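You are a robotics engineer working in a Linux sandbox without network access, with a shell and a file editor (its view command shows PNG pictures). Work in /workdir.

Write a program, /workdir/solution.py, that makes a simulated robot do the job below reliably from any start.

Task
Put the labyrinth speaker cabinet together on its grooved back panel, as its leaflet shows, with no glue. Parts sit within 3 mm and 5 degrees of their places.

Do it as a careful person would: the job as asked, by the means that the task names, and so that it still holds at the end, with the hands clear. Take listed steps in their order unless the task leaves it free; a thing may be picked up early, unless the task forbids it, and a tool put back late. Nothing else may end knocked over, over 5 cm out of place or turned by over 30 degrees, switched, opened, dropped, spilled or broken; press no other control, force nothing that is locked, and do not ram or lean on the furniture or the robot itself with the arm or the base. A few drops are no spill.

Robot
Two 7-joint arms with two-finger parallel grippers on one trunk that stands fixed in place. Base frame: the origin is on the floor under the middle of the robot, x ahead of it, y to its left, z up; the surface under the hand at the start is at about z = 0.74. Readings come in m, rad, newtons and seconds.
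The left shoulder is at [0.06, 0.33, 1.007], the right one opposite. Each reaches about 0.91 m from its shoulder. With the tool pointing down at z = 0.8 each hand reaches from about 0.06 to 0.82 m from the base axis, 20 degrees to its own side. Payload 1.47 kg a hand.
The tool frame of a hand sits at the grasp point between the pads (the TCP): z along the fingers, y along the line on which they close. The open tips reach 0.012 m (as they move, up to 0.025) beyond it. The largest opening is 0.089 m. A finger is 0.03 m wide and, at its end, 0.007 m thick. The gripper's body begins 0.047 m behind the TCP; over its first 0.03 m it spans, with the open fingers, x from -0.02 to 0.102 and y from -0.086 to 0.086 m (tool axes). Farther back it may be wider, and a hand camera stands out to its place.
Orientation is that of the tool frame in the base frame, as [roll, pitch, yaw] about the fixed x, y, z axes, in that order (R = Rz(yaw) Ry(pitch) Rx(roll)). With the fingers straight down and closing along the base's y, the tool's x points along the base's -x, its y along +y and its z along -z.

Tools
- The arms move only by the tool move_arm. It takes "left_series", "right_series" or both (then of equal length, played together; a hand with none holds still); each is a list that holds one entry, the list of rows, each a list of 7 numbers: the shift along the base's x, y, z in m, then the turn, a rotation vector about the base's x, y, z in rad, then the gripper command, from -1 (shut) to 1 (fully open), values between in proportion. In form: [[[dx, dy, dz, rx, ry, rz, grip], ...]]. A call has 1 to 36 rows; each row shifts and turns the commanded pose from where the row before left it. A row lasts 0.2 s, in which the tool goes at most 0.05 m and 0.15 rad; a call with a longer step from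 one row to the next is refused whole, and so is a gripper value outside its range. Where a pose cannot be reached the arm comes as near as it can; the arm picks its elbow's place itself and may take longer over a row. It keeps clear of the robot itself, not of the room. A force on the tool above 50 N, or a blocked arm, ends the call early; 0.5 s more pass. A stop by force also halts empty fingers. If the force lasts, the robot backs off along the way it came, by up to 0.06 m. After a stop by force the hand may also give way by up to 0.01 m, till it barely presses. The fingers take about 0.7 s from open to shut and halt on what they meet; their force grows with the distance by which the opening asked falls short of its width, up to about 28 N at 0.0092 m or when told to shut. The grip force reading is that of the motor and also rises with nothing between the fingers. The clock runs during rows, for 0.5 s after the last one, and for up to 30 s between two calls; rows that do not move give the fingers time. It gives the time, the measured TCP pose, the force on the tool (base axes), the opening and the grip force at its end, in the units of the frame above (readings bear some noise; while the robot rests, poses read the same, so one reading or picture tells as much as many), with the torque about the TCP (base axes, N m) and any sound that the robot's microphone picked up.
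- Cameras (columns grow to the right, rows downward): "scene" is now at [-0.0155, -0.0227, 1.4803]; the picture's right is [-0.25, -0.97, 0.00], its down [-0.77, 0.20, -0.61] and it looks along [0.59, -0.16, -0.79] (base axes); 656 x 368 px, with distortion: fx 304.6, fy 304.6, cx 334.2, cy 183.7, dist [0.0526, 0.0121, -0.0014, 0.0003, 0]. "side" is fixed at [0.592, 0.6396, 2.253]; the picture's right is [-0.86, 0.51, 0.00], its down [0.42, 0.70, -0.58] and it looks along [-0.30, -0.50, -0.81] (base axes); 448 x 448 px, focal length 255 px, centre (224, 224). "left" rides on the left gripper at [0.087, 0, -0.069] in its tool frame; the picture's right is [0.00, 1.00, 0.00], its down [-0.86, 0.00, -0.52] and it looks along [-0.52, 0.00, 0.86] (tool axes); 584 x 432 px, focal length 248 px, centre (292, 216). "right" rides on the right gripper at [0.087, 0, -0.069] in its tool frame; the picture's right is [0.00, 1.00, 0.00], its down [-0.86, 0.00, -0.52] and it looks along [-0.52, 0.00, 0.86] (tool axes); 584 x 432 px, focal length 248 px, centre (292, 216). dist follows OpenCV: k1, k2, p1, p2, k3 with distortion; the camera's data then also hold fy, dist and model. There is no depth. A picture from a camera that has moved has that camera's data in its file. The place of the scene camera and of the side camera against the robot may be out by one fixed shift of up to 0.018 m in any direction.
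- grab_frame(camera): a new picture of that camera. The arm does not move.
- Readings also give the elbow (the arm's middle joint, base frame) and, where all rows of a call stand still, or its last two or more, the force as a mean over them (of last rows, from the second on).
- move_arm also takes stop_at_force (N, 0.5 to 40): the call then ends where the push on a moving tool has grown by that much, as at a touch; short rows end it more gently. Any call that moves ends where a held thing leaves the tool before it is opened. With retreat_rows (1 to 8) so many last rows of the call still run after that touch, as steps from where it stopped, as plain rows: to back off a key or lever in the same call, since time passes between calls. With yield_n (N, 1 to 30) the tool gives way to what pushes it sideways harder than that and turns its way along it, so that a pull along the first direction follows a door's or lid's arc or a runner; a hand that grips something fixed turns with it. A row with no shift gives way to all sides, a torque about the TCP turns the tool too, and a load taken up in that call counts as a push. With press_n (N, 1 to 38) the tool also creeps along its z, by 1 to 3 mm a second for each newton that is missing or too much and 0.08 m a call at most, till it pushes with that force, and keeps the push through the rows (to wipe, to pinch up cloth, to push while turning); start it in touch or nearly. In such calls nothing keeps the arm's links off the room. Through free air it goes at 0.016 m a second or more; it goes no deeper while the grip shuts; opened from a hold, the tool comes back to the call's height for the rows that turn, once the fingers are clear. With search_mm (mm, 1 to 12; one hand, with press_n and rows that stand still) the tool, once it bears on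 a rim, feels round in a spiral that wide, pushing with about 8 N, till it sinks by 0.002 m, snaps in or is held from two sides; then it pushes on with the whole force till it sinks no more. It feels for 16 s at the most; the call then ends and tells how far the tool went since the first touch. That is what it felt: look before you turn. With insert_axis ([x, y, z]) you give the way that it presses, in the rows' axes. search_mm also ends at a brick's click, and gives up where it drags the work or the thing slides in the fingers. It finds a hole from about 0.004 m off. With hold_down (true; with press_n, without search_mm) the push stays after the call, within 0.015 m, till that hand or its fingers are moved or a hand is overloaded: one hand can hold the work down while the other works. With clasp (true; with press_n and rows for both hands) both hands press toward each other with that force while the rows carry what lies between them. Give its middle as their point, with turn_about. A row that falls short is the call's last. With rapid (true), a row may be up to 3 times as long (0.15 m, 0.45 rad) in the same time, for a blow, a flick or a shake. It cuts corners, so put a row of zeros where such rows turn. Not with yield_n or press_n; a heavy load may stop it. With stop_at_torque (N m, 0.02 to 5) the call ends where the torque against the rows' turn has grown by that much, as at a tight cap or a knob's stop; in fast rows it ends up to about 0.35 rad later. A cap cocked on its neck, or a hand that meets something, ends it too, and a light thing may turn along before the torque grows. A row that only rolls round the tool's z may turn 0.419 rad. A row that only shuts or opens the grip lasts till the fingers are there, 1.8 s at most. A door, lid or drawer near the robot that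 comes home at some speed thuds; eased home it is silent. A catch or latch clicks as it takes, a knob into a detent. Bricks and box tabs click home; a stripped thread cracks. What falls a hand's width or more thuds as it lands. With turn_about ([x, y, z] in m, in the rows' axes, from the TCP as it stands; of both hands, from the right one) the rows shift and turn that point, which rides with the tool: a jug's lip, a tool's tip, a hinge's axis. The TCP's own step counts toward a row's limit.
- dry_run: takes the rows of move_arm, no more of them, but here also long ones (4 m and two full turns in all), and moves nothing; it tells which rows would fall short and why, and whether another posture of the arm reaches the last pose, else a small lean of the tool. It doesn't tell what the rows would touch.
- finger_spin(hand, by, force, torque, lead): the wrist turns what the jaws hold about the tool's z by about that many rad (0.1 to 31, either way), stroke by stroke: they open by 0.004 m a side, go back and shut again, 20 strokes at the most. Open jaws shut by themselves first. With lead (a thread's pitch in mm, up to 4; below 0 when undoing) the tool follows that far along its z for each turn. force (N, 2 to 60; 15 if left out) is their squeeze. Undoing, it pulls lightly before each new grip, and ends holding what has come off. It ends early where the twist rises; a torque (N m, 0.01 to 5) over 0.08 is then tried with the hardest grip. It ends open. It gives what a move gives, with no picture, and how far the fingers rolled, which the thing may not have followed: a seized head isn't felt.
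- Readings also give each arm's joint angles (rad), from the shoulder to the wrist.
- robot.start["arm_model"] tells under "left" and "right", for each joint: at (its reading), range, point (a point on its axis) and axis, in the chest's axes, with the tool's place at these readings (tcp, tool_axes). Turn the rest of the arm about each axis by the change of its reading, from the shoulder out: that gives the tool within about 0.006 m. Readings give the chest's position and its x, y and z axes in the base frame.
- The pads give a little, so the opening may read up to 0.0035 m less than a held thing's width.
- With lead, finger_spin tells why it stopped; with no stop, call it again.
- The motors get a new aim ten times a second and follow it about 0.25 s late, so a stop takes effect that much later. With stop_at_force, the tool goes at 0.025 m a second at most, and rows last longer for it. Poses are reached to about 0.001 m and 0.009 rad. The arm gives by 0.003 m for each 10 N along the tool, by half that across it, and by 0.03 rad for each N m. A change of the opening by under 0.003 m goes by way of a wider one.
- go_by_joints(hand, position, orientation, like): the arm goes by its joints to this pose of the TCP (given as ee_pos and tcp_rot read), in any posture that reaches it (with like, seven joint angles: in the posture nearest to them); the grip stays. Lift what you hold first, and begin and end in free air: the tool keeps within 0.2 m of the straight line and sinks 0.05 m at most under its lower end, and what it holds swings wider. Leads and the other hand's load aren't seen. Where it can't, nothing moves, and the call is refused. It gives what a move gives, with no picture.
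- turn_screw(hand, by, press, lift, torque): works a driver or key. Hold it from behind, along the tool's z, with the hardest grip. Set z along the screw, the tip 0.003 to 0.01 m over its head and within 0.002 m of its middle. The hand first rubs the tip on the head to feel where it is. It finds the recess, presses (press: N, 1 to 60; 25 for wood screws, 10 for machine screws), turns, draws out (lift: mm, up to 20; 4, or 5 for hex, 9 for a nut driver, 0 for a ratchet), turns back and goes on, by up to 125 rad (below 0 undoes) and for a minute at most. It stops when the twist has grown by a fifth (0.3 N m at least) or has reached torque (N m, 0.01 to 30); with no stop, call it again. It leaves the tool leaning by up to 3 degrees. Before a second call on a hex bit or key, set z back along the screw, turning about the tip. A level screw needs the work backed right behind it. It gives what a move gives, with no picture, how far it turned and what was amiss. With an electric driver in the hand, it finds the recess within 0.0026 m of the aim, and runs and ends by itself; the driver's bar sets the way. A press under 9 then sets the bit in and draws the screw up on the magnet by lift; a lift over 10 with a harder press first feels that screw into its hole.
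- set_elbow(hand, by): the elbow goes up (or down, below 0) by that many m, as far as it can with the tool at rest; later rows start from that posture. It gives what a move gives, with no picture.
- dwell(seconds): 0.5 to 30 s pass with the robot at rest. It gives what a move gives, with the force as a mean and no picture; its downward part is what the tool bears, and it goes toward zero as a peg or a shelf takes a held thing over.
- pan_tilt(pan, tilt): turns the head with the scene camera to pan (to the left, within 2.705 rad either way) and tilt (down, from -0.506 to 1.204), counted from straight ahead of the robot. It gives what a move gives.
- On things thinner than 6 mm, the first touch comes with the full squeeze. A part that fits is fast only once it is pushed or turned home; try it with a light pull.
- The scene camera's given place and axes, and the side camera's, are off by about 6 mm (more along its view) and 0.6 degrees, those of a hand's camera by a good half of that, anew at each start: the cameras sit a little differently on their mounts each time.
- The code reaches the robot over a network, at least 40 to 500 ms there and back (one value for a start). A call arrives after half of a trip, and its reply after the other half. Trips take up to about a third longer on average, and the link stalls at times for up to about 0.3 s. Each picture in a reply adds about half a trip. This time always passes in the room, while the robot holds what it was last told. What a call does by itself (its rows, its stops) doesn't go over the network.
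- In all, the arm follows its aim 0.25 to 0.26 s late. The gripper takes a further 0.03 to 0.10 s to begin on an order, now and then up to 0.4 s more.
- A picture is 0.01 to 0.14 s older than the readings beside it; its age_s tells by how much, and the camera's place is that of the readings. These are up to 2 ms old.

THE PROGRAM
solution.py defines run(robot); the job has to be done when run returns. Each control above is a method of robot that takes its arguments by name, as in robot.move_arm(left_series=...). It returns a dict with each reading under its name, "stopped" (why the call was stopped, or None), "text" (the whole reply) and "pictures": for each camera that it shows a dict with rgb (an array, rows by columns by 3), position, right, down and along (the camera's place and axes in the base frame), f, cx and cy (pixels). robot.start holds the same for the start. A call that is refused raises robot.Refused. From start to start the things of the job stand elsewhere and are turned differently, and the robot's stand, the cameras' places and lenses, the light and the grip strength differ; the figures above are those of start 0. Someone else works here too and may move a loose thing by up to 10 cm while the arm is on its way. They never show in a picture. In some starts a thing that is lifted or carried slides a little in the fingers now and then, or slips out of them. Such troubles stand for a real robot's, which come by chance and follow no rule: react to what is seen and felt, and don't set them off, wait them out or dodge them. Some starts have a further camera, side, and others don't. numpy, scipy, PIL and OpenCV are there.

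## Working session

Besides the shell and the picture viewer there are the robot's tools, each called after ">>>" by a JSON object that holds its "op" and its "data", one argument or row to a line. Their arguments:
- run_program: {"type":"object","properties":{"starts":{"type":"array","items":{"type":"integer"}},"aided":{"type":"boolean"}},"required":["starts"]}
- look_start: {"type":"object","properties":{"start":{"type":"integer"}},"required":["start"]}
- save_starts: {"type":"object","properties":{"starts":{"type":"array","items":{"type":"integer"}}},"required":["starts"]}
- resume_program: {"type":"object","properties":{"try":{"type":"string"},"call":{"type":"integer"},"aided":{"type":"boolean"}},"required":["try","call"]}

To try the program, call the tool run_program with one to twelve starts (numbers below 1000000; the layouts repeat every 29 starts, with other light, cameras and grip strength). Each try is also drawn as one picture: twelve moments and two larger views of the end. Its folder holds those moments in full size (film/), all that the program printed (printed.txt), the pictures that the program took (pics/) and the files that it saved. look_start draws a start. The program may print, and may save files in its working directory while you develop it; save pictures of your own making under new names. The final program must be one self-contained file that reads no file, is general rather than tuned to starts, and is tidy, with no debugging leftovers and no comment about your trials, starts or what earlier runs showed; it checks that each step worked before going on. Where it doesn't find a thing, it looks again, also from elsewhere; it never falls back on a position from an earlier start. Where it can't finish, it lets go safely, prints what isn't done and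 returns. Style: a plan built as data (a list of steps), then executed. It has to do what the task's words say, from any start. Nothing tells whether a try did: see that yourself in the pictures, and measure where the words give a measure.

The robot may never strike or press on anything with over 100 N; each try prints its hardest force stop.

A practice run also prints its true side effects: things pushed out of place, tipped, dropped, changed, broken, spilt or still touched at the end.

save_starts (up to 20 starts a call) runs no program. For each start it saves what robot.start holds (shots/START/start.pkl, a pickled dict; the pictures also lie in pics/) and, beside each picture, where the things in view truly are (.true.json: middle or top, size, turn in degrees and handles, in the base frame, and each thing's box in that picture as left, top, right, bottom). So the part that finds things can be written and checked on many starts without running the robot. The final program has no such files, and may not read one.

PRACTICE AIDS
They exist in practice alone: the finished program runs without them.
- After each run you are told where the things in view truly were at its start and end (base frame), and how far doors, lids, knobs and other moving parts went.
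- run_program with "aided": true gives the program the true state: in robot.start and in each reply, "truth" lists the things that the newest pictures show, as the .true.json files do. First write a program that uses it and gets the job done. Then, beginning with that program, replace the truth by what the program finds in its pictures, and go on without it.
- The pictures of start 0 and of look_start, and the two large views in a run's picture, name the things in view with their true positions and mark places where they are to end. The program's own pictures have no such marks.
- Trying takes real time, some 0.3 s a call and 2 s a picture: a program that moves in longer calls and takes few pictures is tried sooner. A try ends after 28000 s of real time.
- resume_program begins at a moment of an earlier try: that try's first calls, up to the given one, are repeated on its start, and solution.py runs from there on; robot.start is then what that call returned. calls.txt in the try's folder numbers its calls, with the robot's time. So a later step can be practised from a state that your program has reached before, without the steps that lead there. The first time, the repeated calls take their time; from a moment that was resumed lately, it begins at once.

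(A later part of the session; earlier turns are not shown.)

```bash
cd /workdir && cat src/a_base.py src/b_shapes.py src/c_vision.py
```

```text
"""Assembles the labyrinth speaker cabinet on its grooved back panel."""
from dataclasses import dataclass, replace
from functools import lru_cache

import cv2
import numpy as np
from scipy.ndimage import gaussian_filter1d
from scipy.spatial.transform import Rotation

MM = 1e-3
DEG = np.pi / 180
TABLE = 0.74
UP = np.array([0.0, 0.0, 1.0])
DOWNWARD = np.diag([-1.0, 1.0, -1.0])


class Trouble(Exception):
    """Something did not go as intended; body is the thing that it concerns, if any."""

    def __init__(self, text, body=None):
        super().__init__(text if body is None else f'the {body.shape.name} {text}')
        self.body = body


class Astray(Trouble):
    """A part has left the fingers, or lies in them in an unknown way."""


# ---------------------------------------------------------------- geometry

def spin(vector):
    return Rotation.from_rotvec(vector).as_matrix()


def turn_of(matrix):
    return Rotation.from_matrix(matrix[:3, :3]).as_rotvec()


def pose(place=(0, 0, 0), yaw=0.0, axes=None):
    T = np.eye(4)
    T[:3, :3] = spin(UP * yaw) if axes is None else axes
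    T[:3, 3] = place
    return T


def twist(step):
    return pose(step[:3], axes=spin(step[3:]))


def inverse(T):
    return pose(-T[:3, :3].T @ T[:3, 3], axes=T[:3, :3].T)


def apply(T, points):
    """Moves points by one pose or by each of many."""
    return np.asarray(points, float) @ T[..., :3, :3].swapaxes(-1, -2) + (T[:3, 3] if T.ndim == 2 else T[..., None, :3, 3])


def shifted(T, shift):
    return pose(T[:3, 3] + shift, axes=T[:3, :3])


def raised(T, height):
    return shifted(T, UP * height)


def backed(T, distance):
    return shifted(T, -T[:3, 2] * distance)


def unit(vector):
    return vector / np.maximum(np.linalg.norm(vector, axis=-1, keepdims=True), 1e-12)


def wrap(angle, period=2 * np.pi):
    return (angle + period / 2) % period - period / 2


def yaw_of(T):
    return np.arctan2(T[1, 0], T[0, 0])


def gap(A, B):
    """The shift and the turn, in base axes, that lead from pose A to pose B."""
    return B[:3, 3] - A[:3, 3], turn_of(B[:3, :3] @ A[:3, :3].T)


def tool_axes(heading, lean=(0, 0, 0)):
    return spin(lean) @ spin(UP * heading) @ DOWNWARD


def heading_of(T):
    """The turn about the vertical of one tool pose or many."""
    axes = T[..., :3, :3] @ DOWNWARD
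    return np.arctan2(axes[..., 1, 0] - axes[..., 0, 1], axes[..., 0, 0] + axes[..., 1, 1])


def lean_of(T):
    axis = np.cross(-UP, T[:3, 2])
    return unit(axis) * np.arctan2(np.linalg.norm(axis), -T[2, 2])


def turned_about(point, turn):
    return pose(point) @ pose(axes=spin(turn)) @ pose(-np.asarray(point))


# ---------------------------------------------------------------- the kit's shapes

AXES = np.eye(3)
WOOD, BLUE = 1, -1


def grid(*ranges):
    return np.stack(np.meshgrid(*ranges, indexing='ij'), -1).reshape(-1, len(ranges))


def rectangle(x, y):
    return [(-x, -y), (x, -y), (x, y), (-x, y)]


def box_distance(points, T, half):
    """The distance of points from a box, below zero inside it."""
    beyond = np.abs(apply(inverse(T), points)) - half
    return np.linalg.norm(np.maximum(beyond, 0), axis=-1) + np.minimum(beyond.max(-1), 0)


def box_skin(half, spacing):
    """Points all over the surface of a box."""
    points = grid(*[np.linspace(-h, h, int(np.ceil(2 * h / spacing)) + 1) for h in half])
    return points[(np.abs(points) > half - 1e-6).any(1)]


class Shape:
    """A box with sampled edges. A sample holds a point, a tangent, the normals of the two faces
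    that meet there, their widths, and a flag that says that the first face is the brighter one."""

    def __init__(self, name, size_mm, tint=WOOD):
        self.name, self.tint = name, tint
        self.half = np.array(size_mm) * MM / 2
        self.corners = grid(*[(-1, 1)] * 3) * self.half
        self.core = grid(*[np.linspace(2 * MM - h, h - 2 * MM, 1 + int(h > 8 * MM) + int(h / 0.02))
                           if h > 8 * MM else [0] for h in self.half])
        self.skin = box_skin(self.half, 8 * MM)
        self.rows = np.zeros((0, 15))

    def add(self, *row):
        self.rows = np.vstack([self.rows, np.hstack(row)])

    def edge(self, a, b, first, second, first_width, second_width, bright=False):
        length = np.linalg.norm(b - a)
        count = int(max(length / (3 * MM), min(length / (1.2 * MM), 7), 1))
        margin = min(1.5 * MM, length / 2)
        for along in np.linspace(margin, length - margin, count):
            self.add(a + unit(b - a) * along, np.cross(first, second), first, second,
                     first_width, second_width, bright)

    def rim(self, points_mm, depth=1.0, bright=False, closed=True):
        """Adds a line of edges of the top face, which lies to the left of it."""
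        points = [np.array([x * MM, y * MM, self.half[2]]) for x, y in points_mm]
        for a, b in zip(points, points[1:] + points[:closed]):
            self.edge(a, b, UP, np.cross(unit(b - a), UP), 1.0, depth, bright)
        return self

    def hole(self, x, y, radius):
        for angle in np.linspace(0, 2 * np.pi, int(max(16, 2.5 * radius)), endpoint=False):
            out = spin(UP * angle)[:, 0]
            point = np.array([x * MM, y * MM, self.half[2]]) + out * radius * MM
            self.add(point, np.cross(out, UP), UP, -out, 1.0, 1.0, True)
        return self

    def box_edges(self, bevel=0.0):
        for i, j, k in ((2, 0, 1), (2, 1, 0), (0, 1, 2)):
            for si, sj in grid((1, -1), (1, -1)):
                middle = (AXES[i] * si + AXES[j] * sj) * (self.half - bevel * MM)
                reach = AXES[k] * self.half[k]
                self.edge(middle - reach, middle + reach, AXES[i] * si, AXES[j] * sj,
                          2 * self.half[j], 2 * self.half[i])
        return self

    def edges(self, eye):
        return self.rows

    def depth_below(self, T):
        """How far the shape reaches below its middle at this pose."""
        return np.abs(T[..., 2, :3]) @ self.half

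    def laid_flat(self, T):
        """The nearest axes with which the shape stands on a face."""
        k = np.abs(T[2, :3]).argmax()
        return Rotation.align_vectors([UP * np.sign(T[2, k])], [T[:3, k]])[0].as_matrix() @ T[:3, :3]


class Rod(Shape):
    """A round rod along z, whose outline depends on where it is seen from."""

    def edges(self, eye):
        radius, end = self.half[0], self.half[2]
        facing = np.arctan2(eye[1], eye[0])
        aside = np.arccos(min(radius / np.hypot(eye[0], eye[1]), 1.0))
        rest = np.r_[unit(eye), unit(eye), 1.0, 1.0, 0]
        rows = []
        for side in (1, -1):
            out = spin(UP * (facing + side * aside))[:, 0]
            for z in np.linspace(2 * MM - end, end - 2 * MM, 20):
                rows.append(np.r_[out * radius + UP * z, UP, rest])
            for angle in facing + np.pi * (side * eye[2] > end) + np.linspace(-0.9, 0.9, 9):
                out = spin(UP * angle)[:, 0]
                rows.append(np.r_[out * radius + UP * side * end, np.cross(UP, out), rest])
        return np.array(rows)

    def depth_below(self, T):
        upright = np.abs(T[..., 2, 2])
        return upright * self.half[2] + np.sqrt(np.maximum(1 - upright ** 2, 0)) * self.half[0]


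class Cushion(Shape):
    """A box with rounded edges, of which only the outline is sharp."""
    rounding = 2.5 * MM

    def edges(self, eye):
        points, tangents, first, second = np.split(self.rows[:, :12], 4, axis=1)
        inner = points - (first + second) * self.rounding
        sight = unit(eye - inner)
        out = unit(np.cross(tangents, sight))
        out *= np.sign((out * (first + second)).sum(1, keepdims=True))
        keep = (first * sight).sum(1) * (second * sight).sum(1) < 0
        keep &= (np.abs(inner) <= self.half - self.rounding + 1e-6).all(1)
        rest = np.tile([1.0, 1.0, 0], (len(points), 1))
        return np.hstack([inner + out * self.rounding, tangents, sight, sight, rest])[keep]


def make_panel():
    x, y, w, e = 102.8, 62.8, 4.7, 25.4
    land = [(-x, -y), (-38 - w, -y), (-38 - w, e), (-38 + w, e), (-38 + w, -y),
            (62 - w, -y), (62 - w, e), (62 + w, e), (62 + w, -y), (x, -y), (x, y),
            (12 + w, y), (12 + w, -e), (12 - w, -e), (12 - w, y), (-x, y)]
    shape = Shape('back panel', (240, 160, 15)).rim(rectangle(120, 80), 15 * MM, True)
    return shape.rim(rectangle(115.2, 75.2)[::-1], bright=True).rim(land, bright=True)


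def make_baffle():
    shape = Shape('baffle', (240, 160, 12)).rim(rectangle(120, 80), 12 * MM).hole(-72.3, 0, 26.5)
    for ends in (((71.3, -42), (71.3, 42)), ((77, 47.3), (93, 47.3)),
                 ((98.7, 42), (98.7, -42)), ((93, -47.3), (77, -47.3))):
        shape.rim(ends, bright=True, closed=False)
    for x, y in rectangle(85, 69):
        shape.hole(x, y, 3.3)
    shape.core = shape.core[(np.abs(shape.core[:, 0]) < 0.04) | (np.abs(shape.core[:, 0]) > 0.105)
                            | (np.abs(shape.core[:, 1]) > 0.055)]
    return shape


def composite(base, riders):
    """One shape for a base with things on it, made of the upward edges of them all."""
    shape = Shape(base.name, 2 * base.half / MM)
    pieces = [(base, np.eye(4))] + riders
    shape.core = np.vstack([apply(T, piece.core) for piece, T in pieces])
    for piece, T in pieces:
        directions = piece.rows[:, 3:12].reshape(-1, 3) @ T[:3, :3].T
        rows = np.hstack([apply(T, piece.rows[:, :3]), directions.reshape(-1, 9), piece.rows[:, 12:]])
        keep = np.maximum(rows[:, 8], rows[:, 11]) > 0.7
        for other, S in riders:
            keep &= box_distance(rows[:, :3] + UP * 5 * MM, S, other.half) > 2 * MM
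        shape.rows = np.vstack([shape.rows, rows[keep]])
    return shape


PANEL = make_panel()
BAFFLE = make_baffle()
DIVIDER = Shape('divider', (88, 9, 60)).box_edges(0.25)
SHORT_WALL = Shape('short wall', (125, 12, 60)).box_edges(0.2)
LONG_WALL = Shape('long wall', (230, 12, 60)).box_edges().hole(-85, 0, 3.2).hole(85, 0, 3.2)
DAMPER = Cushion('damper', (39, 46, 46), BLUE).box_edges()
DOWEL = Rod('dowel', (6, 6, 30)).box_edges()
BLOCK = Shape('dowel block', (150, 40, 20)).box_edges()
RACK = Shape('rack', (80, 280, 20)).box_edges()
REST = Shape('baffle rest', (120, 100, 28)).box_edges()
MOUTH = Shape('dowel hole', (44, 12, 60)).hole(0, 0, 3.2)
MOUTH.rim([(-22, -6), (22, -6)], 0.06, closed=False).rim([(22, 6), (-22, 6)], 0.06, closed=False)
CABINET = Shape('cabinet', (230, 150, 160))

IN_RACK = [(board, pose((0, 0.04 * (slot - 3), 0.028)))
           for slot, board in enumerate([DIVIDER] * 3 + [SHORT_WALL] * 2 + [LONG_WALL] * 2)]
IN_BLOCK = [(DOWEL, pose((0.036 * (hole - 1.5), 0, 0.014))) for hole in range(4)]
UNDER_BAFFLE = pose((-0.005, 0, -0.02))


# How far a thing may be from where it is thought to be: three shifts and three turns.
ON_TABLE = (0.01, 0.01, 1e-6, 1e-6, 1e-6, 0.1)
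IN_HAND = np.array([0.002, 0.0002, 0.0001, 0.003, 0.04, 0.003])
SEATED = np.array([0.0004, 0.0004, 0.0001, 0.004, 0.004, 0.004])
MOUTH_PLAY = (0.001, 0.002, 1e-6, 1e-6, 1e-6, 0.003)
FREE = (0.004, 0.004, 0.004, 0.06, 0.06, 0.06)
MOUNT_PLAY = (0.004, 0.004, 0.006, 0.007, 0.007, 0.007)


@dataclass(eq=False)
class Body:
    """A thing at the pose T, which is relative to its carrier: a hand, another body or nothing.
    Sightings are the views in which a fallen part was found."""
    shape: Shape
    T: np.ndarray
    carrier: object = None
    play: tuple = ON_TABLE
    sightings: tuple = ()

    def where(self, tools=None):
        return self.T if self.carrier is None else self.carrier.where(tools) @ self.T

    def pass_to(self, carrier):
        T = self.where()
        self.carrier, self.T = carrier, T if carrier is None else inverse(carrier.where()) @ T


# ---------------------------------------------------------------- cameras and edge fitting

CAMERA_MOUNT = pose((0.0867, 0, -0.0693), axes=spin((0, -31.12 * DEG, 0)) @ spin(UP * np.pi / 2))


def finger_reach(opening):
    """How far the fingertips stand beyond the tool point."""
    return 0.0242 - (opening / 2 - 0.005) ** 2 / 0.125


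def gripper_boxes(opening):
    """The gripper as (pose, half size) boxes in the tool frame."""
    half, tip = opening / 2 / MM, finger_reach(opening) / MM
    spans = [((-23, 23), (-52, 52), (-75, -47)), ((-48, 33), (-52, 52), (-170, -75)),
             ((60, 102), (-18, 18), (-100, -72))]
    for side in (1, -1):
        for width, thickness, back, front in ((15, 7, 9, 0), (15, 12, 40, 9), (14, 20, 50, 40), (10, 48, 90, 50)):
            spans.append(((-width, width), (side * half, side * (half + thickness)), (tip - back, tip - front)))
    return [(pose(np.mean(s, axis=1) * MM), np.ptp(s, axis=1) * MM / 2) for s in spans]


def first_hit(eye, rays, T, half):
    """The multiple of each ray at which it enters a box, or infinity."""
    start = apply(inverse(T), eye)
    step = rays @ T[:3, :3]
    step[np.abs(step) < 1e-9] = 1e-9
    a, b = (-half - start) / step, (half - start) / step
    enter, leave = np.minimum(a, b).max(-1), np.maximum(a, b).min(-1)
    return np.where((enter < leave) & (leave > 0), enter, np.inf)


class View:
    """A picture of a hand's camera, with the state of both hands when it was taken."""

    def __init__(self, arm, picture, arms):
        self.arm = arm
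        self.image = np.asarray(picture['rgb'], np.float32)
        self.shade = np.log(cv2.GaussianBlur(self.image, (0, 0), 0.7) + 6)
        self.warmth = self.shade[..., 0] - self.shade[..., 2]
        self.focal = picture['f']
        self.centre = np.array([picture['cx'], picture['cy']]) - 0.5
        self.tools = {a.name: a.T.copy() for a in arms}
        given = np.stack([picture['right'], picture['down'], picture['along']], 1)
        self.tools[arm.name][:3, :3] = spin(turn_of(given)) @ CAMERA_MOUNT[:3, :3].T
        self.hands = [(self.tools[a.name] @ T, half + 1.5 * MM)
                      for a in arms for T, half in gripper_boxes(a.opening)
                      if a is not arm or T[0, 3] < 0.05]

    @property
    def camera(self):
        return self.tools[self.arm.name] @ self.arm.mount

    def project(self, points):
        q = apply(inverse(self.camera), points)
        return q[..., :2] / np.maximum(q[..., 2:], 1e-3) * self.focal + self.centre

    def in_frame(self, pixels, margin=4):
        return ((pixels[..., 0] > margin) & (pixels[..., 0] < self.image.shape[1] - 1 - margin)
                & (pixels[..., 1] > margin) & (pixels[..., 1] < self.image.shape[0] - 55))

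    def sample(self, pixels, image=None):
        pixels = pixels.astype(np.float32)
        return cv2.remap(self.image if image is None else image, pixels[..., 0], pixels[..., 1],
                         cv2.INTER_CUBIC, borderMode=cv2.BORDER_REPLICATE)

    def hides(self, points, body, others):
        """Tells for each point of the body whether a hand or another body lies before it."""
        eye = self.camera[:3, 3]
        boxes = self.hands + [(b.where(self.tools), b.shape.half + 0.5 * MM) for b in others if b is not body]
        nearest = np.min([first_hit(eye, points - eye, T, half) for T, half in boxes], axis=0)
        return nearest < 1 - 1.5 * MM / np.linalg.norm(points - eye, axis=1)

    def visible_edges(self, body, others):
        """The body's edge samples that show: body points, pixels, normals and brightness flags."""
        T = body.where(self.tools)
        eye = self.camera[:3, 3]
        rows = body.shape.edges(apply(inverse(T), eye))
        points, first, second = apply(T, rows[:, :3]), rows[:, 6:9] @ T[:3, :3].T, rows[:, 9:12] @ T[:3, :3].T
        pixels = self.project(points)
        along = unit(self.project(points + rows[:, 3:6] @ T[:3, :3].T * 1e-4) - pixels)
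        normals = np.stack([along[:, 1], -along[:, 0]], 1)
        sight = eye - points
        scale = self.focal / (sight ** 2).sum(1)
        widths = [(face * sight).sum(1) * scale * rows[:, column]
                  for face, column in ((first, 12), (second, 13))]
        sliver = ((widths[0] > 0.6) & (widths[0] < 2.5)) | ((widths[1] > 0.6) & (widths[1] < 2.5))
        keep = (np.maximum(*widths) > 2.5) & ~sliver & self.in_frame(pixels)
        keep &= (widths[0] > 0) | (rows[:, 14] == 0)
        keep[keep] = ~self.hides(points[keep], body, others)
        return rows[keep, :3], pixels[keep], normals[keep], rows[keep, 14] > 0

    def hole_darkness(self, wall, T, others):
        """Above zero as far as a long wall's holes show where the pose T has them, below as far as they do not."""
        total = 0.0
        for x in (-85, 85):
            points = apply(T, grid((x, x - 8, x + 8), [0], [30]) * MM)
            pixels, facing = self.project(points), unit(self.camera[:3, 3] - points[0]) @ T[:3, 2]
            if facing > 0.2 and self.in_frame(pixels).all() and not self.hides(points, wall, others).any():
                hole, *beside = self.sample(pixels[None], self.shade)[0].mean(1)
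                total += facing * (min(min(beside) - hole, 0.5) - 0.15)
        return total

    def edge_profiles(self, pixels, normals, bright, reach):
        """Edge strength across each edge sample, at the returned offsets in pixels."""
        step = 0.25 if reach < 3 else 0.5
        offsets = np.arange(-reach - 2, reach + 2.01, step)
        line = pixels[:, None] + normals[:, None] * offsets[None, :, None]
        along = np.stack([-normals[:, 1], normals[:, 0]], 1)[:, None]
        colours = sum(self.sample(line + along * k) for k in (-1, 0, 1)) / 3
        slope = gaussian_filter1d(colours, 0.65 / step, axis=1, order=1) / step
        strength = np.sqrt((slope ** 2).mean(2))
        strength[bright[:, None] & (slope[..., :2].mean(2) < 0)] = 0
        level = colours.mean(2).mean(1, keepdims=True)
        return offsets, strength / (1.5 + 0.02 * level)

    def find_edges(self, pixels, normals, bright, reach):
        """For each edge sample, the offset of the best edge within reach, and whether there is one."""
        offsets, strength = self.edge_profiles(pixels, normals, bright, reach)
        left, middle, right = strength[:, :-2], strength[:, 1:-1], strength[:, 2:]
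        peak = (middle >= left) & (middle > right) & (middle > 1) & (np.abs(offsets[1:-1]) <= reach)
        merit = peak * np.sqrt(middle) * np.exp(-0.5 * (offsets[1:-1] / reach) ** 2)
        pick = np.arange(len(merit)), merit.argmax(1)
        a, b, c = left[pick], middle[pick], right[pick]
        fine = 0.5 * (a - c) / np.minimum(a - 2 * b + c, -1e-6) * (offsets[1] - offsets[0])
        return offsets[1:-1][pick[1]] + fine, merit[pick] > 0


@dataclass
class Fit:
    """Of count edge samples, the share that lies on an edge, and the same weighed by how well."""
    count: int
    support: float = 0.0
    merit: float = 0.0


def fit(body, views, others, play=ON_TABLE, reaches=(6, 4, 3, 2, 1.5, 1.5), calibrate=()):
    """Moves the body with all that it carries till its edges lie on those in the pictures. Its
    play is given in its carrier's axes. The cameras of the arms in calibrate are adjusted too."""
    start = body.T.copy()
    pieces = [body] + [other for other in others if other.carrier is body]
    size = 6 + 6 * len(calibrate)
    prior = np.diag(np.concatenate([play] + [MOUNT_PLAY] * len(calibrate)) ** -2.0)
    axes = np.kron(np.eye(2), start[:3, :3])
    prior[:6, :6] = axes.T @ prior[:6, :6] @ axes
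    for reach in reaches:
        slopes, misses, total = [], [], 0
        for view, piece in [(v, p) for v in views for p in pieces]:
            points, pixels, normals, bright = view.visible_edges(piece, others)
            total += len(points)
            if not len(points):
                continue
            offsets, found = view.find_edges(pixels, normals, bright, reach)
            points, normals = points[found] if piece is body else apply(piece.T, points[found]), normals[found]
            relative = inverse(view.camera) @ body.where(view.tools)
            q = apply(relative, points)
            pull = np.c_[normals, -(normals * q[:, :2]).sum(1) / q[:, 2]] * view.focal / q[:, 2:]
            local = pull @ relative[:3, :3]
            slope = np.zeros((len(points), size))
            slope[:, :6] = np.c_[local, np.cross(points, local)]
            if view.arm in calibrate:
                first = 6 + 6 * calibrate.index(view.arm)
                slope[:, first:first + 6] = -np.c_[pull, np.cross(q, pull)]
            slopes.append(slope)
            misses.append(offsets[found])
        if sum(map(len, misses)) < 6:
            return Fit(total)
        slope, miss = np.vstack(slopes), np.concatenate(misses)
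        moved = [inverse(start) @ body.T] + [inverse(CAMERA_MOUNT) @ arm.mount for arm in calibrate]
        moved = np.concatenate([np.r_[T[:3, 3], turn_of(T)] for T in moved])
        step = np.zeros(size)
        for scale in np.geomspace(reach / 2, max(reach / 6, 0.3), 6):
            weight = 1 / (1 + ((miss - slope @ step) / scale) ** 2)
            normal = slope.T @ (slope * weight[:, None]) + prior
            step = np.linalg.solve(normal, slope.T @ (miss * weight) - prior @ moved)
        body.T = body.T @ twist(step[:6])
        for i, arm in enumerate(calibrate):
            arm.mount = arm.mount @ twist(step[6 + 6 * i:12 + 6 * i])
    miss = np.abs(miss - slope @ step)
    return Fit(total, np.sum(miss < 0.8) / total, np.sum(np.exp(-2 * miss ** 2)) / total)
```

```bash
cd /workdir && cat src/d_search.py src/e_arm.py
```

```text
# ---------------------------------------------------------------- searching for things

DIRECTIONS = 12
LEVEL, ANY_WAY = (1, 1, 0, 0, 0, 1), (1, 1, 1, 1, 1, 1)
BENCH = np.array([[0.24, -0.60], [0.96, 0.52]])


class Sight:
    """What a view shows that the known bodies do not account for."""

    def __init__(self, view, known):
        self.view, self.camera = view, view.camera
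        height, width = view.warmth.shape
        pixels = grid(np.arange(height), np.arange(width))[:, ::-1].reshape(height, width, 2)
        self.rays = np.dstack([(pixels - view.centre) / view.focal, np.ones((height, width))]) @ self.camera[:3, :3].T
        self.hidden = ~view.in_frame(pixels) | np.isfinite(self.render(view.hands))
        self.depth = self.render([(b.where(view.tools), b.shape.half + 1.5 * MM) for b in known])
        self.covered = np.isfinite(self.depth)
        self.depth[self.hidden] = 0
        warmth = view.warmth - view.arm.cast
        self.tint = WOOD * (warmth > 0.22) + BLUE * (warmth < -0.3)
        self.glow = view.shade.mean(2) + 1.5 * np.clip(warmth, 0, 0.3).astype(np.float32)
        self.distance = self.edge_distances(known)

    def render(self, boxes):
        depth = np.full(self.rays.shape[:2], np.inf)
        for T, half in boxes:
            corners = self.view.project(apply(T, grid(*[(-1, 1)] * 3) * half))
            (x0, y0), (x1, y1) = np.clip([corners.min(0), corners.max(0) + 2], 0, depth.shape[::-1]).astype(int)
            window = np.s_[y0:y1, x0:x1]
            depth[window] = np.minimum(depth[window], first_hit(self.camera[:3, 3], self.rays[window], T, half))
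        return depth

    def edge_distances(self, known):
        """For each direction, every pixel's distance to the nearest unexplained edge of that direction."""
        layers = np.dstack([self.view.shade.mean(2), 1.5 * self.view.warmth])
        slopes = [cv2.Sobel(layers, cv2.CV_32F, *order) * 500 for order in ((1, 0), (0, 1))]
        stronger = np.argmax(slopes[0] ** 2 + slopes[1] ** 2, axis=2)[..., None]
        dx, dy = [np.take_along_axis(s, stronger, 2)[..., 0] for s in slopes]
        edges = cv2.Canny(dx.astype(np.int16), dy.astype(np.int16), 100, 200, L2gradient=True) > 0
        explained = np.zeros(edges.shape, np.uint8)
        for body in known:
            _, pixels, normals, _ = self.view.visible_edges(body, known)
            along = normals[:, ::-1] * (2.5, -2.5)
            cv2.polylines(explained, np.round(np.stack([pixels - along, pixels + along], 1)).astype(np.int32), False, 1, 3)
        edges &= (explained == 0) & ~self.hidden
        angle = np.arctan2(dx, -dy)
        off = [np.abs(wrap(angle - np.pi * k / DIRECTIONS, np.pi)) > 16 * DEG for k in range(DIRECTIONS)]
        return np.array([cv2.distanceTransform((o | ~edges).astype(np.uint8), cv2.DIST_L2, 3) for o in off])

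    def locate(self, points):
        """Pixel indices of points in the camera's frame, and whether the points would show."""
        pixels = points[..., :2] / np.maximum(points[..., 2:], 1e-3) * self.view.focal + self.view.centre
        column, row = np.moveaxis(np.clip(pixels + 0.5, 0, np.array(self.depth.shape[::-1]) - 1).astype(int), -1, 0)
        return row, column, (points[..., 2] > 0.02) & (points[..., 2] < self.depth[row, column] + 4 * MM)

    def colour_votes(self, shape, poses):
        """For each pose, the shares of the body that show its colour anew, its colour at all, and another one."""
        relative = inverse(self.camera) @ poses
        row, column, shows = self.locate(shape.core @ relative[:, :3, :3].swapaxes(1, 2) + relative[:, None, :3, 3])
        right = self.tint[row, column] == shape.tint
        return np.array([shows & right & ~self.covered[row, column], shows & right, shows & ~right]).mean(2)

    def edge_votes(self, shape, poses, blur):
        """For each pose, by how much the edges that are found outweigh those that are missing."""
        rows = shape.rows[np.linspace(0, len(shape.rows) - 1, 120).astype(int)]
        relative = inverse(self.camera) @ poses
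        turn, shift = relative[:, :3, :3].swapaxes(1, 2), relative[:, None, :3, 3]
        points, tangents = rows[:, :3] @ turn + shift, rows[:, 3:6] @ turn
        facing = np.minimum(((rows[:, 6:9] @ turn) * points).sum(2), ((rows[:, 9:12] @ turn) * points).sum(2)) < 0
        row, column, shows = self.locate(points)
        heading = tangents[..., :2] * points[..., 2:] - points[..., :2] * tangents[..., 2:]
        direction = np.round(np.arctan2(heading[..., 1], heading[..., 0]) / np.pi * DIRECTIONS).astype(int)
        miss = self.distance[direction % DIRECTIONS, row, column] / (0.7 + blur * self.view.focal / np.abs(points[..., 2]))
        return ((np.exp(-0.5 * miss ** 2) - 0.3) * (shows & facing)).mean(1)

    def ridge_votes(self, poses):
        """For each pose of a dowel, how well it stands out from what lies beside it and beyond its ends."""
        relative = inverse(self.camera) @ poses
        middle, along = relative[:, None, :3, 3], relative[:, None, :3, 2]
        probes = grid((-18.5, -12, -6, 0, 6, 12, 18.5), (0, -4.5, 4.5)) * MM
        points = middle + probes[:, :1] * along + probes[:, 1:] * unit(np.cross(middle, along))
        glow = self.view.sample(points[..., :2] / points[..., 2:] * self.view.focal + self.view.centre, self.glow)
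        glow, shows = glow.reshape(-1, 7, 3), self.locate(points[:, 3:18:3])[2]
        sides = np.tanh((glow[:, 1:6, 0] - glow[:, 1:6, 1:].max(2)) / 0.5) * shows
        ends = np.tanh((glow[:, (1, 5), 0] - glow[:, (0, 6), 0]) / 0.5) * shows[:, ::4]
        return np.sqrt(np.maximum(sides.mean(1), 0) * np.maximum(ends.mean(1), 0)) + 0.2 * sides.mean(1)


def rate(shape, poses, sights, blur):
    if shape is DOWEL:
        return sum(sight.ridge_votes(poses) for sight in sights)
    total = np.zeros(len(poses))
    for sight in sights:
        new, _, wrong = sight.colour_votes(shape, poses)
        total += sight.edge_votes(shape, poses, blur) + 0.2 * new - 0.5 * wrong
    return total


def in_batches(function, poses):
    return np.concatenate([function(poses[i:i + 4000]) for i in range(0, len(poses), 4000)] or [[]])


def scatter(shape, axes, height, sights, step, area=BENCH):
    """The poses on a grid, turned every way about the vertical, at which the colours fit the shape."""
    places = grid(np.arange(*area[:, 0], step), np.arange(*area[:, 1], step), [height])
    radius = np.linalg.norm(shape.half[:2])
    seen, refuted = np.zeros((2, len(places)), bool)
    for sight in sights:
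        row, column, shows = sight.locate(apply(inverse(sight.camera), places))
        right = cv2.dilate((sight.tint == shape.tint).astype(np.uint8), np.ones((9, 9)))[row, column] > 0
        seen |= shows & right
        refuted |= shows & ~right
    places = places[seen & ~refuted]
    yaws = np.linspace(0, 2 * np.pi, 2 * int(np.pi * radius / step + 6), endpoint=False)
    poses = np.tile(np.eye(4), (len(places), len(yaws), 1, 1))
    poses[..., :3, :3] = spin(np.outer(yaws, UP)) @ axes
    poses[..., :3, 3] = places[:, None]
    return coloured(shape, poses.reshape(-1, 4, 4), sights)


def coloured(shape, poses, sights):
    def fits(batch):
        _, right, wrong = sum(sight.colour_votes(shape, batch) for sight in sights)
        return (right > 0.3) & (wrong < 0.3 * right)

    return poses[in_batches(fits, poses) > 0]


class Terrain:
    """The heights of the table and of what is known to stand on it."""
    cell = 2.5 * MM

    def __init__(self, bodies):
        self.size = (np.ptp(BENCH, axis=0) / self.cell).astype(int)
        eye = np.r_[BENCH.mean(0), 1e3]
        rays = grid(*map(np.arange, self.size), [0]) * self.cell + np.r_[BENCH[0], TABLE] - eye
        hits = np.min([np.ones(len(rays))] + [first_hit(eye, rays, b.where(), b.shape.half)
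                                              for b in bodies if not isinstance(b.carrier, Arm)], axis=0)
        self.heights = (eye[2] + hits * rays[:, 2]).reshape(self.size)

    def height_at(self, places):
        index = np.clip((places - BENCH[0]) / self.cell + 0.5, 0, self.size - 1).astype(int)
        return self.heights[index[..., 0], index[..., 1]]

    def bedded(self, shape, T):
        """The nearest pose in which the shape lies flat on the table or on something else."""
        lowered = self.lowered(shape, shape.laid_flat(T), T[None, :2, 3])[0]
        heights = np.r_[TABLE, self.height_at(T[:2, 3])] + shape.depth_below(lowered)
        lowered[2, 3] = min(*heights, lowered[2, 3], key=lambda z: abs(z - T[2, 3]))
        return lowered

    def lowered(self, shape, axes, places):
        """The poses at which a shape that is turned so comes to touch, when lowered at the places."""
        points = shape.skin @ axes.T
        points = points[(np.abs(shape.skin) > shape.half - 1e-6) @ np.ones(3) > 1 - (len(points) < 400)]
        poses = np.tile(pose(axes=axes), (len(places), 1, 1))
        poses[:, :3, 3] = np.c_[places, (self.height_at(places[:, None] + points[:, :2]) - points[:, 2]).max(1)]
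        return poses


def strew(shape, terrain, sights, places, step, leaning):
    """The poses in which a fallen part might lie, flat on a face or leaning, and where its colour shows."""
    if leaning:
        attitudes = Rotation.random(500, 0).as_matrix()
    else:
        yaws = np.linspace(0, np.pi, int(np.pi * shape.half.max() / step + 6), endpoint=False)
        faces = AXES[1:2] if shape is DOWEL else AXES
        attitudes = [spin(UP * yaw) @ spin(-face * np.pi / 2) for yaw in yaws for face in faces]
    found = []
    for axes in attitudes:
        poses = terrain.lowered(shape, axes, places)
        low = poses[:, 2, 3] - terrain.height_at(places) < 0.075
        propped = poses[:, 2, 3] > TABLE + shape.depth_below(axes) + 3 * MM
        found.append(coloured(shape, poses[low & (propped | (not leaning))], sights))
    return np.concatenate(found)


def distinct(shape, poses, scores, count, apart):
    """The best poses that lie apart from each other."""
    order, chosen = np.argsort(-scores)[:5000], []
    corners = shape.corners @ poses[order, :3, :3].swapaxes(1, 2) + poses[order, None, :3, 3]
    while len(order) and len(chosen) < count:
        chosen.append(order[0])
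        away = np.linalg.norm(corners - corners[0], axis=2).max(1) > apart
        order, corners = order[away], corners[away]
    return poses[chosen], scores[chosen]


def climb(shape, poses, sights, step, freedom=LEVEL, count=40):
    """Improves the best poses by ever smaller random changes, and returns them with their scores."""
    random = np.random.default_rng(0)
    scores = in_batches(lambda batch: rate(shape, batch, sights, step * 0.7), poses)
    poses, scores = distinct(shape, poses, scores, count, 2 * step)
    for size in np.geomspace(step * 0.6, 0.7 * MM, 7) if len(poses) else ():
        change = random.normal(size=(len(poses), 30, 6)) * size * freedom
        change[:, 0] = 0
        trials = np.repeat(poses[:, None], 30, axis=1)
        trials[..., :3, :3] = spin(change[..., 3:].reshape(-1, 3) / shape.half.max()).reshape(-1, 30, 3, 3) @ trials[..., :3, :3]
        trials[..., :3, 3] += change[..., :3]
        rated = rate(shape, trials.reshape(-1, 4, 4), sights, max(size, MM)).reshape(-1, 30)
        poses, scores = trials[np.arange(len(poses)), rated.argmax(1)], rated.max(1)
    return distinct(shape, poses, scores, count, 4 * MM)


# ---------------------------------------------------------------- arms

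WIDEST = 0.089


class Arm:
    """One arm. T is the measured pose of its tool and aim the pose that it was last sent to."""

    def __init__(self, robot, name, report):
        self.robot, self.name, self.report = robot, name, report
        self.side = 1 if name == 'left' else -1
        self.shoulder = np.array([0.06, 0.33 * self.side, 1.007])
        self.parking = pose((0.5, 0.6 * self.side, 1.03), axes=tool_axes(150 * DEG * self.side))
        self.mount = CAMERA_MOUNT.copy()
        self.cast = 0.0
        self.read(robot.start)
        self.aim = self.T.copy()
        self.grip = WIDEST
        self.load = self.grasp = None

    def read(self, reply):
        def get(key):
            return np.array(reply[f'{self.name}_{key}'], float)

        self.T = pose(get('ee_pos'), axes=Rotation.from_euler('xyz', get('tcp_rot')).as_matrix())
        self.force = get('mean force' if f'{self.name}_mean force' in reply else 'contact_force')
        self.torque = get('torque')
        self.opening = float(get('gripper_width'))
        self.joints = get('joint angles')

    def where(self, tools=None):
        return self.T if tools is None else tools[self.name]

    def wrist_offset(self, T):
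        return T[..., :3, 3] - 0.247 * T[..., :3, 2] - self.shoulder

    def bearing(self, T):
        offset = self.wrist_offset(T)
        return np.arctan2(offset[..., 1], offset[..., 0])

    def wrist_angle(self, T):
        """Roughly the last joint's angle at this pose."""
        return wrap(self.side * (heading_of(T) - self.bearing(T)) - np.pi + 0.1)

    def spare_reach(self, T):
        """How far the arm is from being stretched at this pose."""
        offset = self.wrist_offset(T)
        along = (offset * T[..., :3, 2]).sum(-1)
        across = np.sqrt(np.maximum((offset ** 2).sum(-1) - along ** 2, 0))
        return 0.649 - np.hypot(along, across - 0.076)

    def strain(self, T):
        """How awkward these tool poses are for the arm; infinite where it cannot take them."""
        spare, wrist = self.spare_reach(T), np.abs(self.wrist_angle(T))
        lean = np.arccos(np.clip(-T[..., 2, 2], -1, 1))
        cost = 40 * np.maximum(0.06 - spare, 0) + 3 * np.maximum(wrist - 2.1, 0) + 2 * lean ** 2
        near = np.hypot(*np.moveaxis(self.wrist_offset(T), -1, 0)[:2]) < 0.2
        return np.where((spare < 0.006) | (wrist > 2.65) | (lean > 66 * DEG) | near, np.inf, cost)

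    def within_reach(self, T, spare=0.005):
        inward = -unit(self.wrist_offset(T) * (1, 1, 0))
        for _ in range(150):
            if self.spare_reach(T) >= spare:
                break
            T = shifted(T, inward * 2 * MM)
        return T

    def rows(self, poses):
        grip = float(np.clip(2 * self.grip / WIDEST - 1, -1, 1))
        rows = [[float(v) for v in np.concatenate(gap(a, b))] + [grip] for a, b in zip([self.aim] + poses, poses)]
        return {f'{self.name}_series': [rows]}

    def can_follow(self, poses):
        poses = poses[::-1][::len(poses) // 36 + 1][::-1]
        return 'fall short' not in self.robot.dry_run(**self.rows(poses))['text']

    def send(self, poses, still=2, **options):
        """Leads the tool through the poses, a row each. Returns why it stopped, or None."""
        path = [self.aim]
        for T in poses:
            shift, turn = gap(path[-1], T)
            count = int(max(np.linalg.norm(shift) / 0.049, np.linalg.norm(turn) / 0.149)) + 1
            path += [pose(T[:3, 3] - shift * s, axes=spin(-turn * s) @ T[:3, :3]) for s in np.arange(count)[::-1] / count]
        path = path[1:] + path[-1:] * still
        for first in range(0, len(path), 36):
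            batch = path[first:first + 36]
            stop = self.take(self.robot.move_arm(**self.rows(batch), **options), batch[-1], 'press_n' in options)
            if stop:
                return stop
        return None

    def take(self, reply, goal, pressed=False):
        """Takes in the reply to a move. Returns why the tool stopped short of its goal, or None."""
        self.report(reply)
        shift, turn = gap(self.T, goal)
        astray = not pressed and (np.linalg.norm(shift) > 8 * MM or np.linalg.norm(turn) > 0.05)
        stop = reply['stopped'] or ('fell short' if astray else None)
        there = np.linalg.norm(shift) < 1.5 * MM and np.linalg.norm(turn) < 0.015
        self.aim = goal if there and not stop and not pressed else self.T.copy()
        if self.load and ('left the tool' in str(stop) or self.opening < max(self.grasp.width - 5 * MM, 1.5 * MM)):
            raise Astray('has left the fingers', self.let_go())
        return stop

    def let_go(self):
        part, self.load = self.load, None
        part.pass_to(None)
        return part

    def line(self, start, goal, speed=0.04, laps=0):
        heading, lean = heading_of(start), lean_of(start)
        turn, bend = wrap(heading_of(goal) - heading) + 2 * np.pi * laps, lean_of(goal) - lean
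        shift = goal[:3, 3] - start[:3, 3]
        steps = max(np.linalg.norm(shift) / speed, (abs(turn) + np.linalg.norm(bend)) / min(0.14, 6 * speed))
        count = int(np.ceil(steps - 1e-3))
        return [pose(start[:3, 3] + shift * s, axes=tool_axes(heading + turn * s, lean + bend * s))
                for s in np.arange(1, count + 1) / max(count, 1)]

    def swing(self, start, goal):
        """The path to a pose, turning the way round that the wrist allows."""
        now = self.joints[6] + wrap(self.wrist_angle(start) - self.joints[6])
        turn = wrap(heading_of(goal) - heading_of(start)) - self.bearing(goal) + self.bearing(start)
        laps = np.round((self.wrist_angle(goal) - now - self.side * turn) / (2 * np.pi))
        return self.line(start, goal, laps=self.side * laps)

    def move(self, goal, speed=0.02, **options):
        return self.send(self.line(self.aim, goal, speed), **options)

    def feel(self, goal, force):
        """Goes slowly towards a pose, and tells whether something stopped it on the way."""
        return self.move(goal, 0.004, still=1, stop_at_force=force) is not None

    def settle(self, goal, tolerance=0.6 * MM, lever=0.05, tries=4):
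        """Goes to a pose and corrects it by the readings. Tells whether something stopped the tool."""
        if self.move(goal, 0.008, still=1, stop_at_force=6):
            return True
        for _ in range(tries):
            shift, turn = gap(self.T, goal)
            if max(np.linalg.norm(shift), lever * np.linalg.norm(turn)) < tolerance:
                break
            self.aim = pose(goal[:3, 3] - 0.8 * shift, axes=spin(-0.8 * turn) @ goal[:3, :3])
            self.send([goal], still=1)
        return False

    def at_ease(self):
        """Whether the elbow is up and a little out, so that all joints have room."""
        return -0.5 < self.joints[2] < 1.0

    def fly(self, goal):
        """Goes by the joints, through free air, into an easy posture at the pose or else on the way there."""
        ahead = pose((0.55, 0.25 * self.side, 1.0), axes=DOWNWARD)
        ahead[:3, :3] = tool_axes(heading_of(goal) + self.bearing(ahead) - self.bearing(goal))
        for T in (goal, ahead, self.parking):
            posture = [-self.side * self.bearing(T) - 0.3, 0.6, 0.4, 1.7, -0.2, 1.2, self.wrist_angle(T)]
            try:
                return self.take(self.robot.go_by_joints(
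                    hand=self.name, position=T[:3, 3].tolist(), like=[float(angle) for angle in posture],
                    orientation=Rotation.from_matrix(T[:3, :3]).as_euler('xyz').tolist()), T)
            except self.robot.Refused:
                continue
        return None

    def set_grip(self, opening):
        self.grip = opening
        return self.send([], still=3)
```

```bash
cd /workdir && cat src/f_plan.py
```

```text
# ---------------------------------------------------------------- choosing grasps

@dataclass(frozen=True, eq=False)
class Grasp:
    """The tool's pose T on a part. Only a fitting grasp serves to put the part in its place."""
    T: np.ndarray
    width: float
    opening: float
    cost: float
    fitting: bool
    square: bool


def pinches(shape, closing, approach, anchors, depth, pitches, spare, cost=0.0, fitting=False, width=None):
    """Grasps whose fingers enter at the anchors (mm) and reach so deep, pitched about the pads."""
    width = width or 2 * shape.half[closing]
    found = []
    for anchor in np.array(anchors) * MM:
        pads = anchor + np.array(approach) * depth * MM / 2
        for pitch, flip in grid(pitches, (1, -1)):
            z, y = spin(AXES[closing] * pitch * DEG) @ approach, AXES[closing] * flip
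            T = pose(pads + z * (depth * MM / 2 - finger_reach(width)), axes=np.stack([np.cross(y, z), y, z], 1))
            body = gripper_points(width)[gripper_points(width)[:, 2] < -0.04]
            if box_distance(apply(T, body), np.eye(4), shape.half).min() > 5 * MM:
                off_centre = np.linalg.norm(np.cross(anchor, approach))
                found.append(Grasp(T, width, width + spare * MM, cost + abs(pitch) / 60 + 15 * off_centre,
                                   fitting, pitch == 0))
    return found


@lru_cache(None)
def gripper_points(opening):
    """Points on the gripper and the wrist, in the tool frame."""
    clouds = []
    for T, half in gripper_boxes(opening) + [(pose((0, 0, -0.24)), np.array([0.055, 0.055, 0.07]))]:
        spacing = 8 * MM if T[2, 3] > -0.03 else 16 * MM if T[2, 3] > -0.1 else 32 * MM
        clouds.append(apply(T, box_skin(half, spacing)))
    return np.vstack(clouds)


def board_grasps(shape):
    x, y, z = shape.half / MM
    along = [s for s in (0, 12, -12, 26, -26, 45, -45) if abs(s) < x - 12]
    grasps = pinches(shape, 1, -UP, [(s, 0, z) for s in along], 25, (0, 15, -15, 30, -30), 18, fitting=True)
    grasps += pinches(shape, 1, -AXES[0], [(x, 0, 0)], 25, (0, 30, -30), 18, cost=1.5)
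    flat = [(s, y, 0) for s in (0, 28, -28)]
    for depth, pitches, cost in ((2 * y - 1.5, (0,), 1), (2 * y - 4, (0,), 2), (2 * y - 6.5, (20, -20), 3)):
        grasps += pinches(shape, 2, -AXES[1], flat, depth, pitches, 16, cost)
    if shape is LONG_WALL:
        grasps += pinches(shape, 1, UP, [(s, 0, -z) for s in along[::2]], 25, (0, 30, -30), 18, cost=1)
    return grasps


def damper_grasps():
    pitches = (0, 15, -15, 30, -30, 45, -45, 60, -60)
    return (pinches(DAMPER, 1, -UP, [(0, 0, 23)], 30, pitches, 16, fitting=True)
            + pinches(DAMPER, 1, -AXES[0], [(19.5, 0, 0)], 28, pitches[:7], 16)
            + pinches(DAMPER, 0, -UP, [(0, 0, 23)], 30, pitches, 18))


def dowel_grasps():
    return (pinches(DOWEL, 1, -UP, [(0, 0, 15)], 12, (0, 12, -12, 24, -24), 16, fitting=True)
            + pinches(DOWEL, 1, -AXES[0], [(3, 0, 19)], 5, (0,), 12)
            + pinches(DOWEL, 1, -AXES[0], [(3, 0, 0), (3, 0, 10)], 5, (0,), 8, cost=3)
            + pinches(DOWEL, 2, -AXES[0], [(3, 0, 0), (3, 13, 0)], 5, (0,), 8, cost=3))


def baffle_grasps():
    return [grasp for depth, cost in ((22, 0), (15, 0.5), (10.5, 1))
            for grasp in pinches(BAFFLE, 0, -UP, [(109.35, 0, 6)], depth, (0,), 13, cost, True, 21.3 * MM)]


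def turns(*vectors):
    return [pose(axes=spin(np.array(v) * DEG)) for v in vectors]


@dataclass
class Handling:
    """How a kind of part may be held, the turns that leave it alike, and how it may be set down.
    Only the first so many of those turns serve to put it in its place."""
    grasps: list
    symmetries: list
    stances: list
    fitting_turns: int = 8


FLIPS = turns((0, 0, 0), (0, 0, 180), (180, 0, 0), (0, 180, 0))
HANDLING = {
    DIVIDER: Handling(board_grasps(DIVIDER), FLIPS, FLIPS[:1]),
    SHORT_WALL: Handling(board_grasps(SHORT_WALL), FLIPS, FLIPS[:1]),
    LONG_WALL: Handling(board_grasps(LONG_WALL), FLIPS[:2], FLIPS[:1]),
    DAMPER: Handling(damper_grasps(), [a @ b for a in FLIPS for b in turns((0, 0, 0), (90, 0, 0))],
                     turns((0, 0, 0), (0, 90, 0))),
    DOWEL: Handling(dowel_grasps(), [a @ b for a in turns(*[(0, 0, k) for k in range(0, 180, 30)]) for b in FLIPS],
                    turns((0, 90, 0)), 4),
    BAFFLE: Handling(baffle_grasps(), FLIPS[:1], turns((0, 0, 0), (0, 0, 180))),
}


class Clutter:
    """A map of how deep each point of the table lies within things that are not part of the kit."""
    origin, cell, size = np.array([0.3, -0.7]), 0.005, (170, 260)

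    def __init__(self, sights):
        cells = grid(*map(np.arange, self.size), [0]) * self.cell + np.r_[self.origin, TABLE]
        free, seen = np.zeros((2, len(cells)), bool)
        for sight in sights:
            row, column, shows = sight.locate(apply(inverse(sight.camera), cells))
            warmth = cv2.GaussianBlur(sight.view.warmth, (0, 0), 1)[row, column] - sight.view.arm.cast
            usable = ~sight.hidden[row, column]
            free |= usable & (warmth < 0.06)
            seen |= usable & shows & ~sight.covered[row, column]
        taken = (~free & (seen | (cells[:, 0] > 0.85))).reshape(self.size).astype(np.uint8)
        taken = cv2.morphologyEx(cv2.morphologyEx(taken, cv2.MORPH_OPEN, np.ones((5, 5))), cv2.MORPH_CLOSE, np.ones((7, 7)))
        self.depth = (cv2.distanceTransform(taken, cv2.DIST_L2, 3) - cv2.distanceTransform(1 - taken, cv2.DIST_L2, 3)) * self.cell

    def depth_at(self, points):
        index = np.clip((points[..., :2] - self.origin) / self.cell + 0.5, 0, np.array(self.size) - 1).astype(int)
        return self.depth[index[..., 0], index[..., 1]]

    def cost(self, points):
        """Reaching over clutter costs a little, and much where it is low enough to touch what leans back."""
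        depth, height = self.depth_at(points), points[..., 2] - TABLE
        over = np.where(height < 0.26, depth + 0.01, 0).max(-1)
        return 25 * np.maximum(over, 0) + 400 * np.maximum((depth + 0.003 - 0.5 * height).max(-1), 0)


def clearance(points, bodies):
    """For each cloud of points, its distance from the table and the bodies, up to 3 cm."""
    nearest = np.minimum(points[..., 2].min(-1) - TABLE, 0.03)
    for body in bodies:
        T, half = body.where(), body.shape.half
        near = (np.abs(points - T[:3, 3]) < np.abs(T[:3, :3]) @ half + 0.03).all(-1)
        distance = np.full(near.shape, np.inf)
        distance[near] = box_distance(points[near], T, half)
        nearest = np.minimum(nearest, distance.min(-1))
    return nearest


SET_DOWN_COST, HANDOVER_COST = 7.0, 12.0


class Planner:
    """Finds the cheapest way for the hands to get a part to one of its entries. An entry is a list
    of poses of the part that one hand must be able to pass through."""

    def __init__(self, bench, part, entries):
        self.bench, self.part, self.entries = bench, part, entries
        self.handling = HANDLING[part.shape]
        self.symmetries = np.array(self.handling.symmetries)
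        self.obstacles = [body for body in bench.bodies if body is not part]
        self.grasps = list(self.handling.grasps)
        if isinstance(part.carrier, Arm):
            self.grasps.append(replace(part.carrier.grasp, T=inverse(part.T), square=False))
        self.own = np.array([grasp.cost for grasp in self.grasps])
        self.direct = {arm: self.entry_costs(arm) for arm in bench.arms}
        self.value = {arm: self.direct[arm].min((1, 2)) for arm in bench.arms}
        self.stands = self.meetings = None

    def costs(self, arm, poses, spare=None):
        """The costs of holding the part at the poses, by grasp, pose and symmetry."""
        table = []
        for grasp in self.grasps:
            tools = np.array(poses)[:, None] @ self.symmetries @ grasp.T
            cost = arm.strain(tools)
            cloud = gripper_points(grasp.opening if spare is None else grasp.width + spare)
            shut = gripper_points(grasp.width)
            cloud = np.vstack([cloud, shut[shut[:, 2] > cloud[:, 2].max()]])
            points = apply(tools[np.isfinite(cost)], cloud)
            room = clearance(points, self.obstacles)
            cost[np.isfinite(cost)] += (np.where(room < 0.7 * MM, np.inf, 2 * np.maximum(1 - room / (7 * MM), 0) ** 2)
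                                        + self.bench.clutter.cost(points))
            table.append(cost)
        return np.array(table)

    def entry_costs(self, arm):
        costs = np.stack([self.costs(arm, entry, 8 * MM).mean(1) for entry in self.entries], 1)
        costs[[not grasp.fitting for grasp in self.grasps]] = costs[..., self.handling.fitting_turns:] = np.inf
        return costs

    def find_meetings(self, place):
        """For each hand and grasp, the ways to offer the part: (cost, other grasp, symmetry, pose)."""
        meetings = {arm: [[] for _ in self.grasps] for arm in self.bench.arms}
        for i, given in enumerate(self.grasps):
            boxes = gripper_boxes(given.opening)
            for j, taken in enumerate(self.grasps):
                tools = self.symmetries @ taken.T
                chosen = np.flatnonzero(taken.square & (np.abs(tools[:, :3, 2] @ given.T[:3, 2] + 0.1) < 0.45))
                points = apply(inverse(given.T) @ tools[chosen], gripper_points(taken.opening))
                rooms = np.min([box_distance(points, T, half).min(-1) for T, half in boxes], axis=0)
                for k, room in zip(chosen[rooms > 3 * MM], rooms[rooms > 3 * MM]):
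                    for giver, taker in (self.bench.arms, self.bench.arms[::-1]):
                        poses = offers(given.T, tools[k], giver, place)
                        cost = giver.strain(poses @ given.T) + taker.strain(poses @ tools[k]) + max(2 - room / 0.006, 0)
                        meetings[giver][i].append((cost.min(), j, k, poses[cost.argmin()]))
        return meetings

    def allow_regrasps(self, handovers):
        """Lowers the value of each grasp by what setting the part down or handing it over can gain."""
        arms = self.bench.arms
        if self.stands is None:
            self.stands = self.bench.free_stands(self.part)
            self.standing = {arm: self.costs(arm, self.stands) for arm in arms}
        if handovers and self.meetings is None:
            self.meetings = self.find_meetings(np.r_[self.stands[0][:2, 3], 0.92])
        for _ in range(3):
            self.onward = SET_DOWN_COST + np.min([(self.standing[arm].min(2) + (self.own + self.value[arm])[:, None])
                                                  [:len(self.handling.grasps)].min(0) for arm in arms], axis=0)
            for arm in arms:
                self.value[arm] = np.minimum(self.value[arm], (self.standing[arm].min(2) + self.onward).min(1))
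                for i in range(len(self.grasps)) if self.meetings else ():
                    self.value[arm][i] = min(self.value[arm][i], self.best_meeting(arm, i)[0])

    def best_meeting(self, arm, i):
        value = self.value[self.bench.other(arm)]
        options = [(cost + HANDOVER_COST + self.own[j] + value[j], j, k, T) for cost, j, k, T in self.meetings[arm][i]]
        return min(options, key=lambda option: option[0], default=(np.inf,))

    def widen_until(self, total):
        for limit, handovers in ((SET_DOWN_COST + 3, False), (SET_DOWN_COST + HANDOVER_COST + 3, True)):
            if total() > limit:
                self.allow_regrasps(handovers)
        if not np.isfinite(total()):
            raise Trouble('cannot be held in any useful way', self.part)

    def choose_pick(self):
        """The hand, the grasp and the symmetry with which to pick the part up."""
        arms = self.bench.arms
        costs = np.array([self.costs(arm, [self.part.where()])[:, 0] for arm in arms])
        for a, arm in enumerate(arms):
            tools = self.part.where() @ self.symmetries @ np.array([grasp.T for grasp in self.grasps])[:, None]
            costs[a] += self.bench.bad_luck(arm, tools)

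        def totals():
            return costs + np.array([self.own + self.value[arm] for arm in arms])[..., None]

        self.widen_until(lambda: totals().min())
        a, i, k = np.unravel_index(totals().argmin(), costs.shape)
        return arms[a], self.grasps[i], self.symmetries[k]

    def choose_move(self):
        """What the hand that holds the part does next, as the name of a move and its arguments."""
        arm = self.part.carrier
        direct = self.direct[arm][-1]
        self.widen_until(lambda: self.value[arm][-1] - 4)
        if direct.min() <= self.value[arm][-1]:
            entry, k = np.unravel_index(direct.argmin(), direct.shape)
            return 'enter', self.symmetries[k], entry
        costs = self.standing[arm][-1] + self.onward[:, None]
        if self.meetings is None or costs.min() <= self.best_meeting(arm, -1)[0]:
            stand, k = np.unravel_index(costs.argmin(), costs.shape)
            return 'set down', self.symmetries[k], self.stands[stand]
        _, j, k, T = self.best_meeting(arm, -1)
        return 'hand over', self.symmetries[k], (self.grasps[j], T @ self.symmetries[k])


def offers(given, taken, giver, place):
    """Poses of a part at which two hands with these grasps lean alike, each from its own side."""
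    down, across = unit(given[:3, 2] + taken[:3, 2]), unit(given[:3, 2] - taken[:3, 2])
    own = np.stack([across, down, np.cross(across, down)], 1)
    poses = []
    for yaw in (0, 0.5, -0.5):
        pointing = spin(UP * yaw) @ (0, -giver.side, 0)
        axes = np.stack([pointing, -UP, np.cross(pointing, -UP)], 1) @ own.T
        poses.append(pose(place - axes @ (given[:3, 3] + taken[:3, 3]) / 2, axes=axes))
    return np.array(poses)
```

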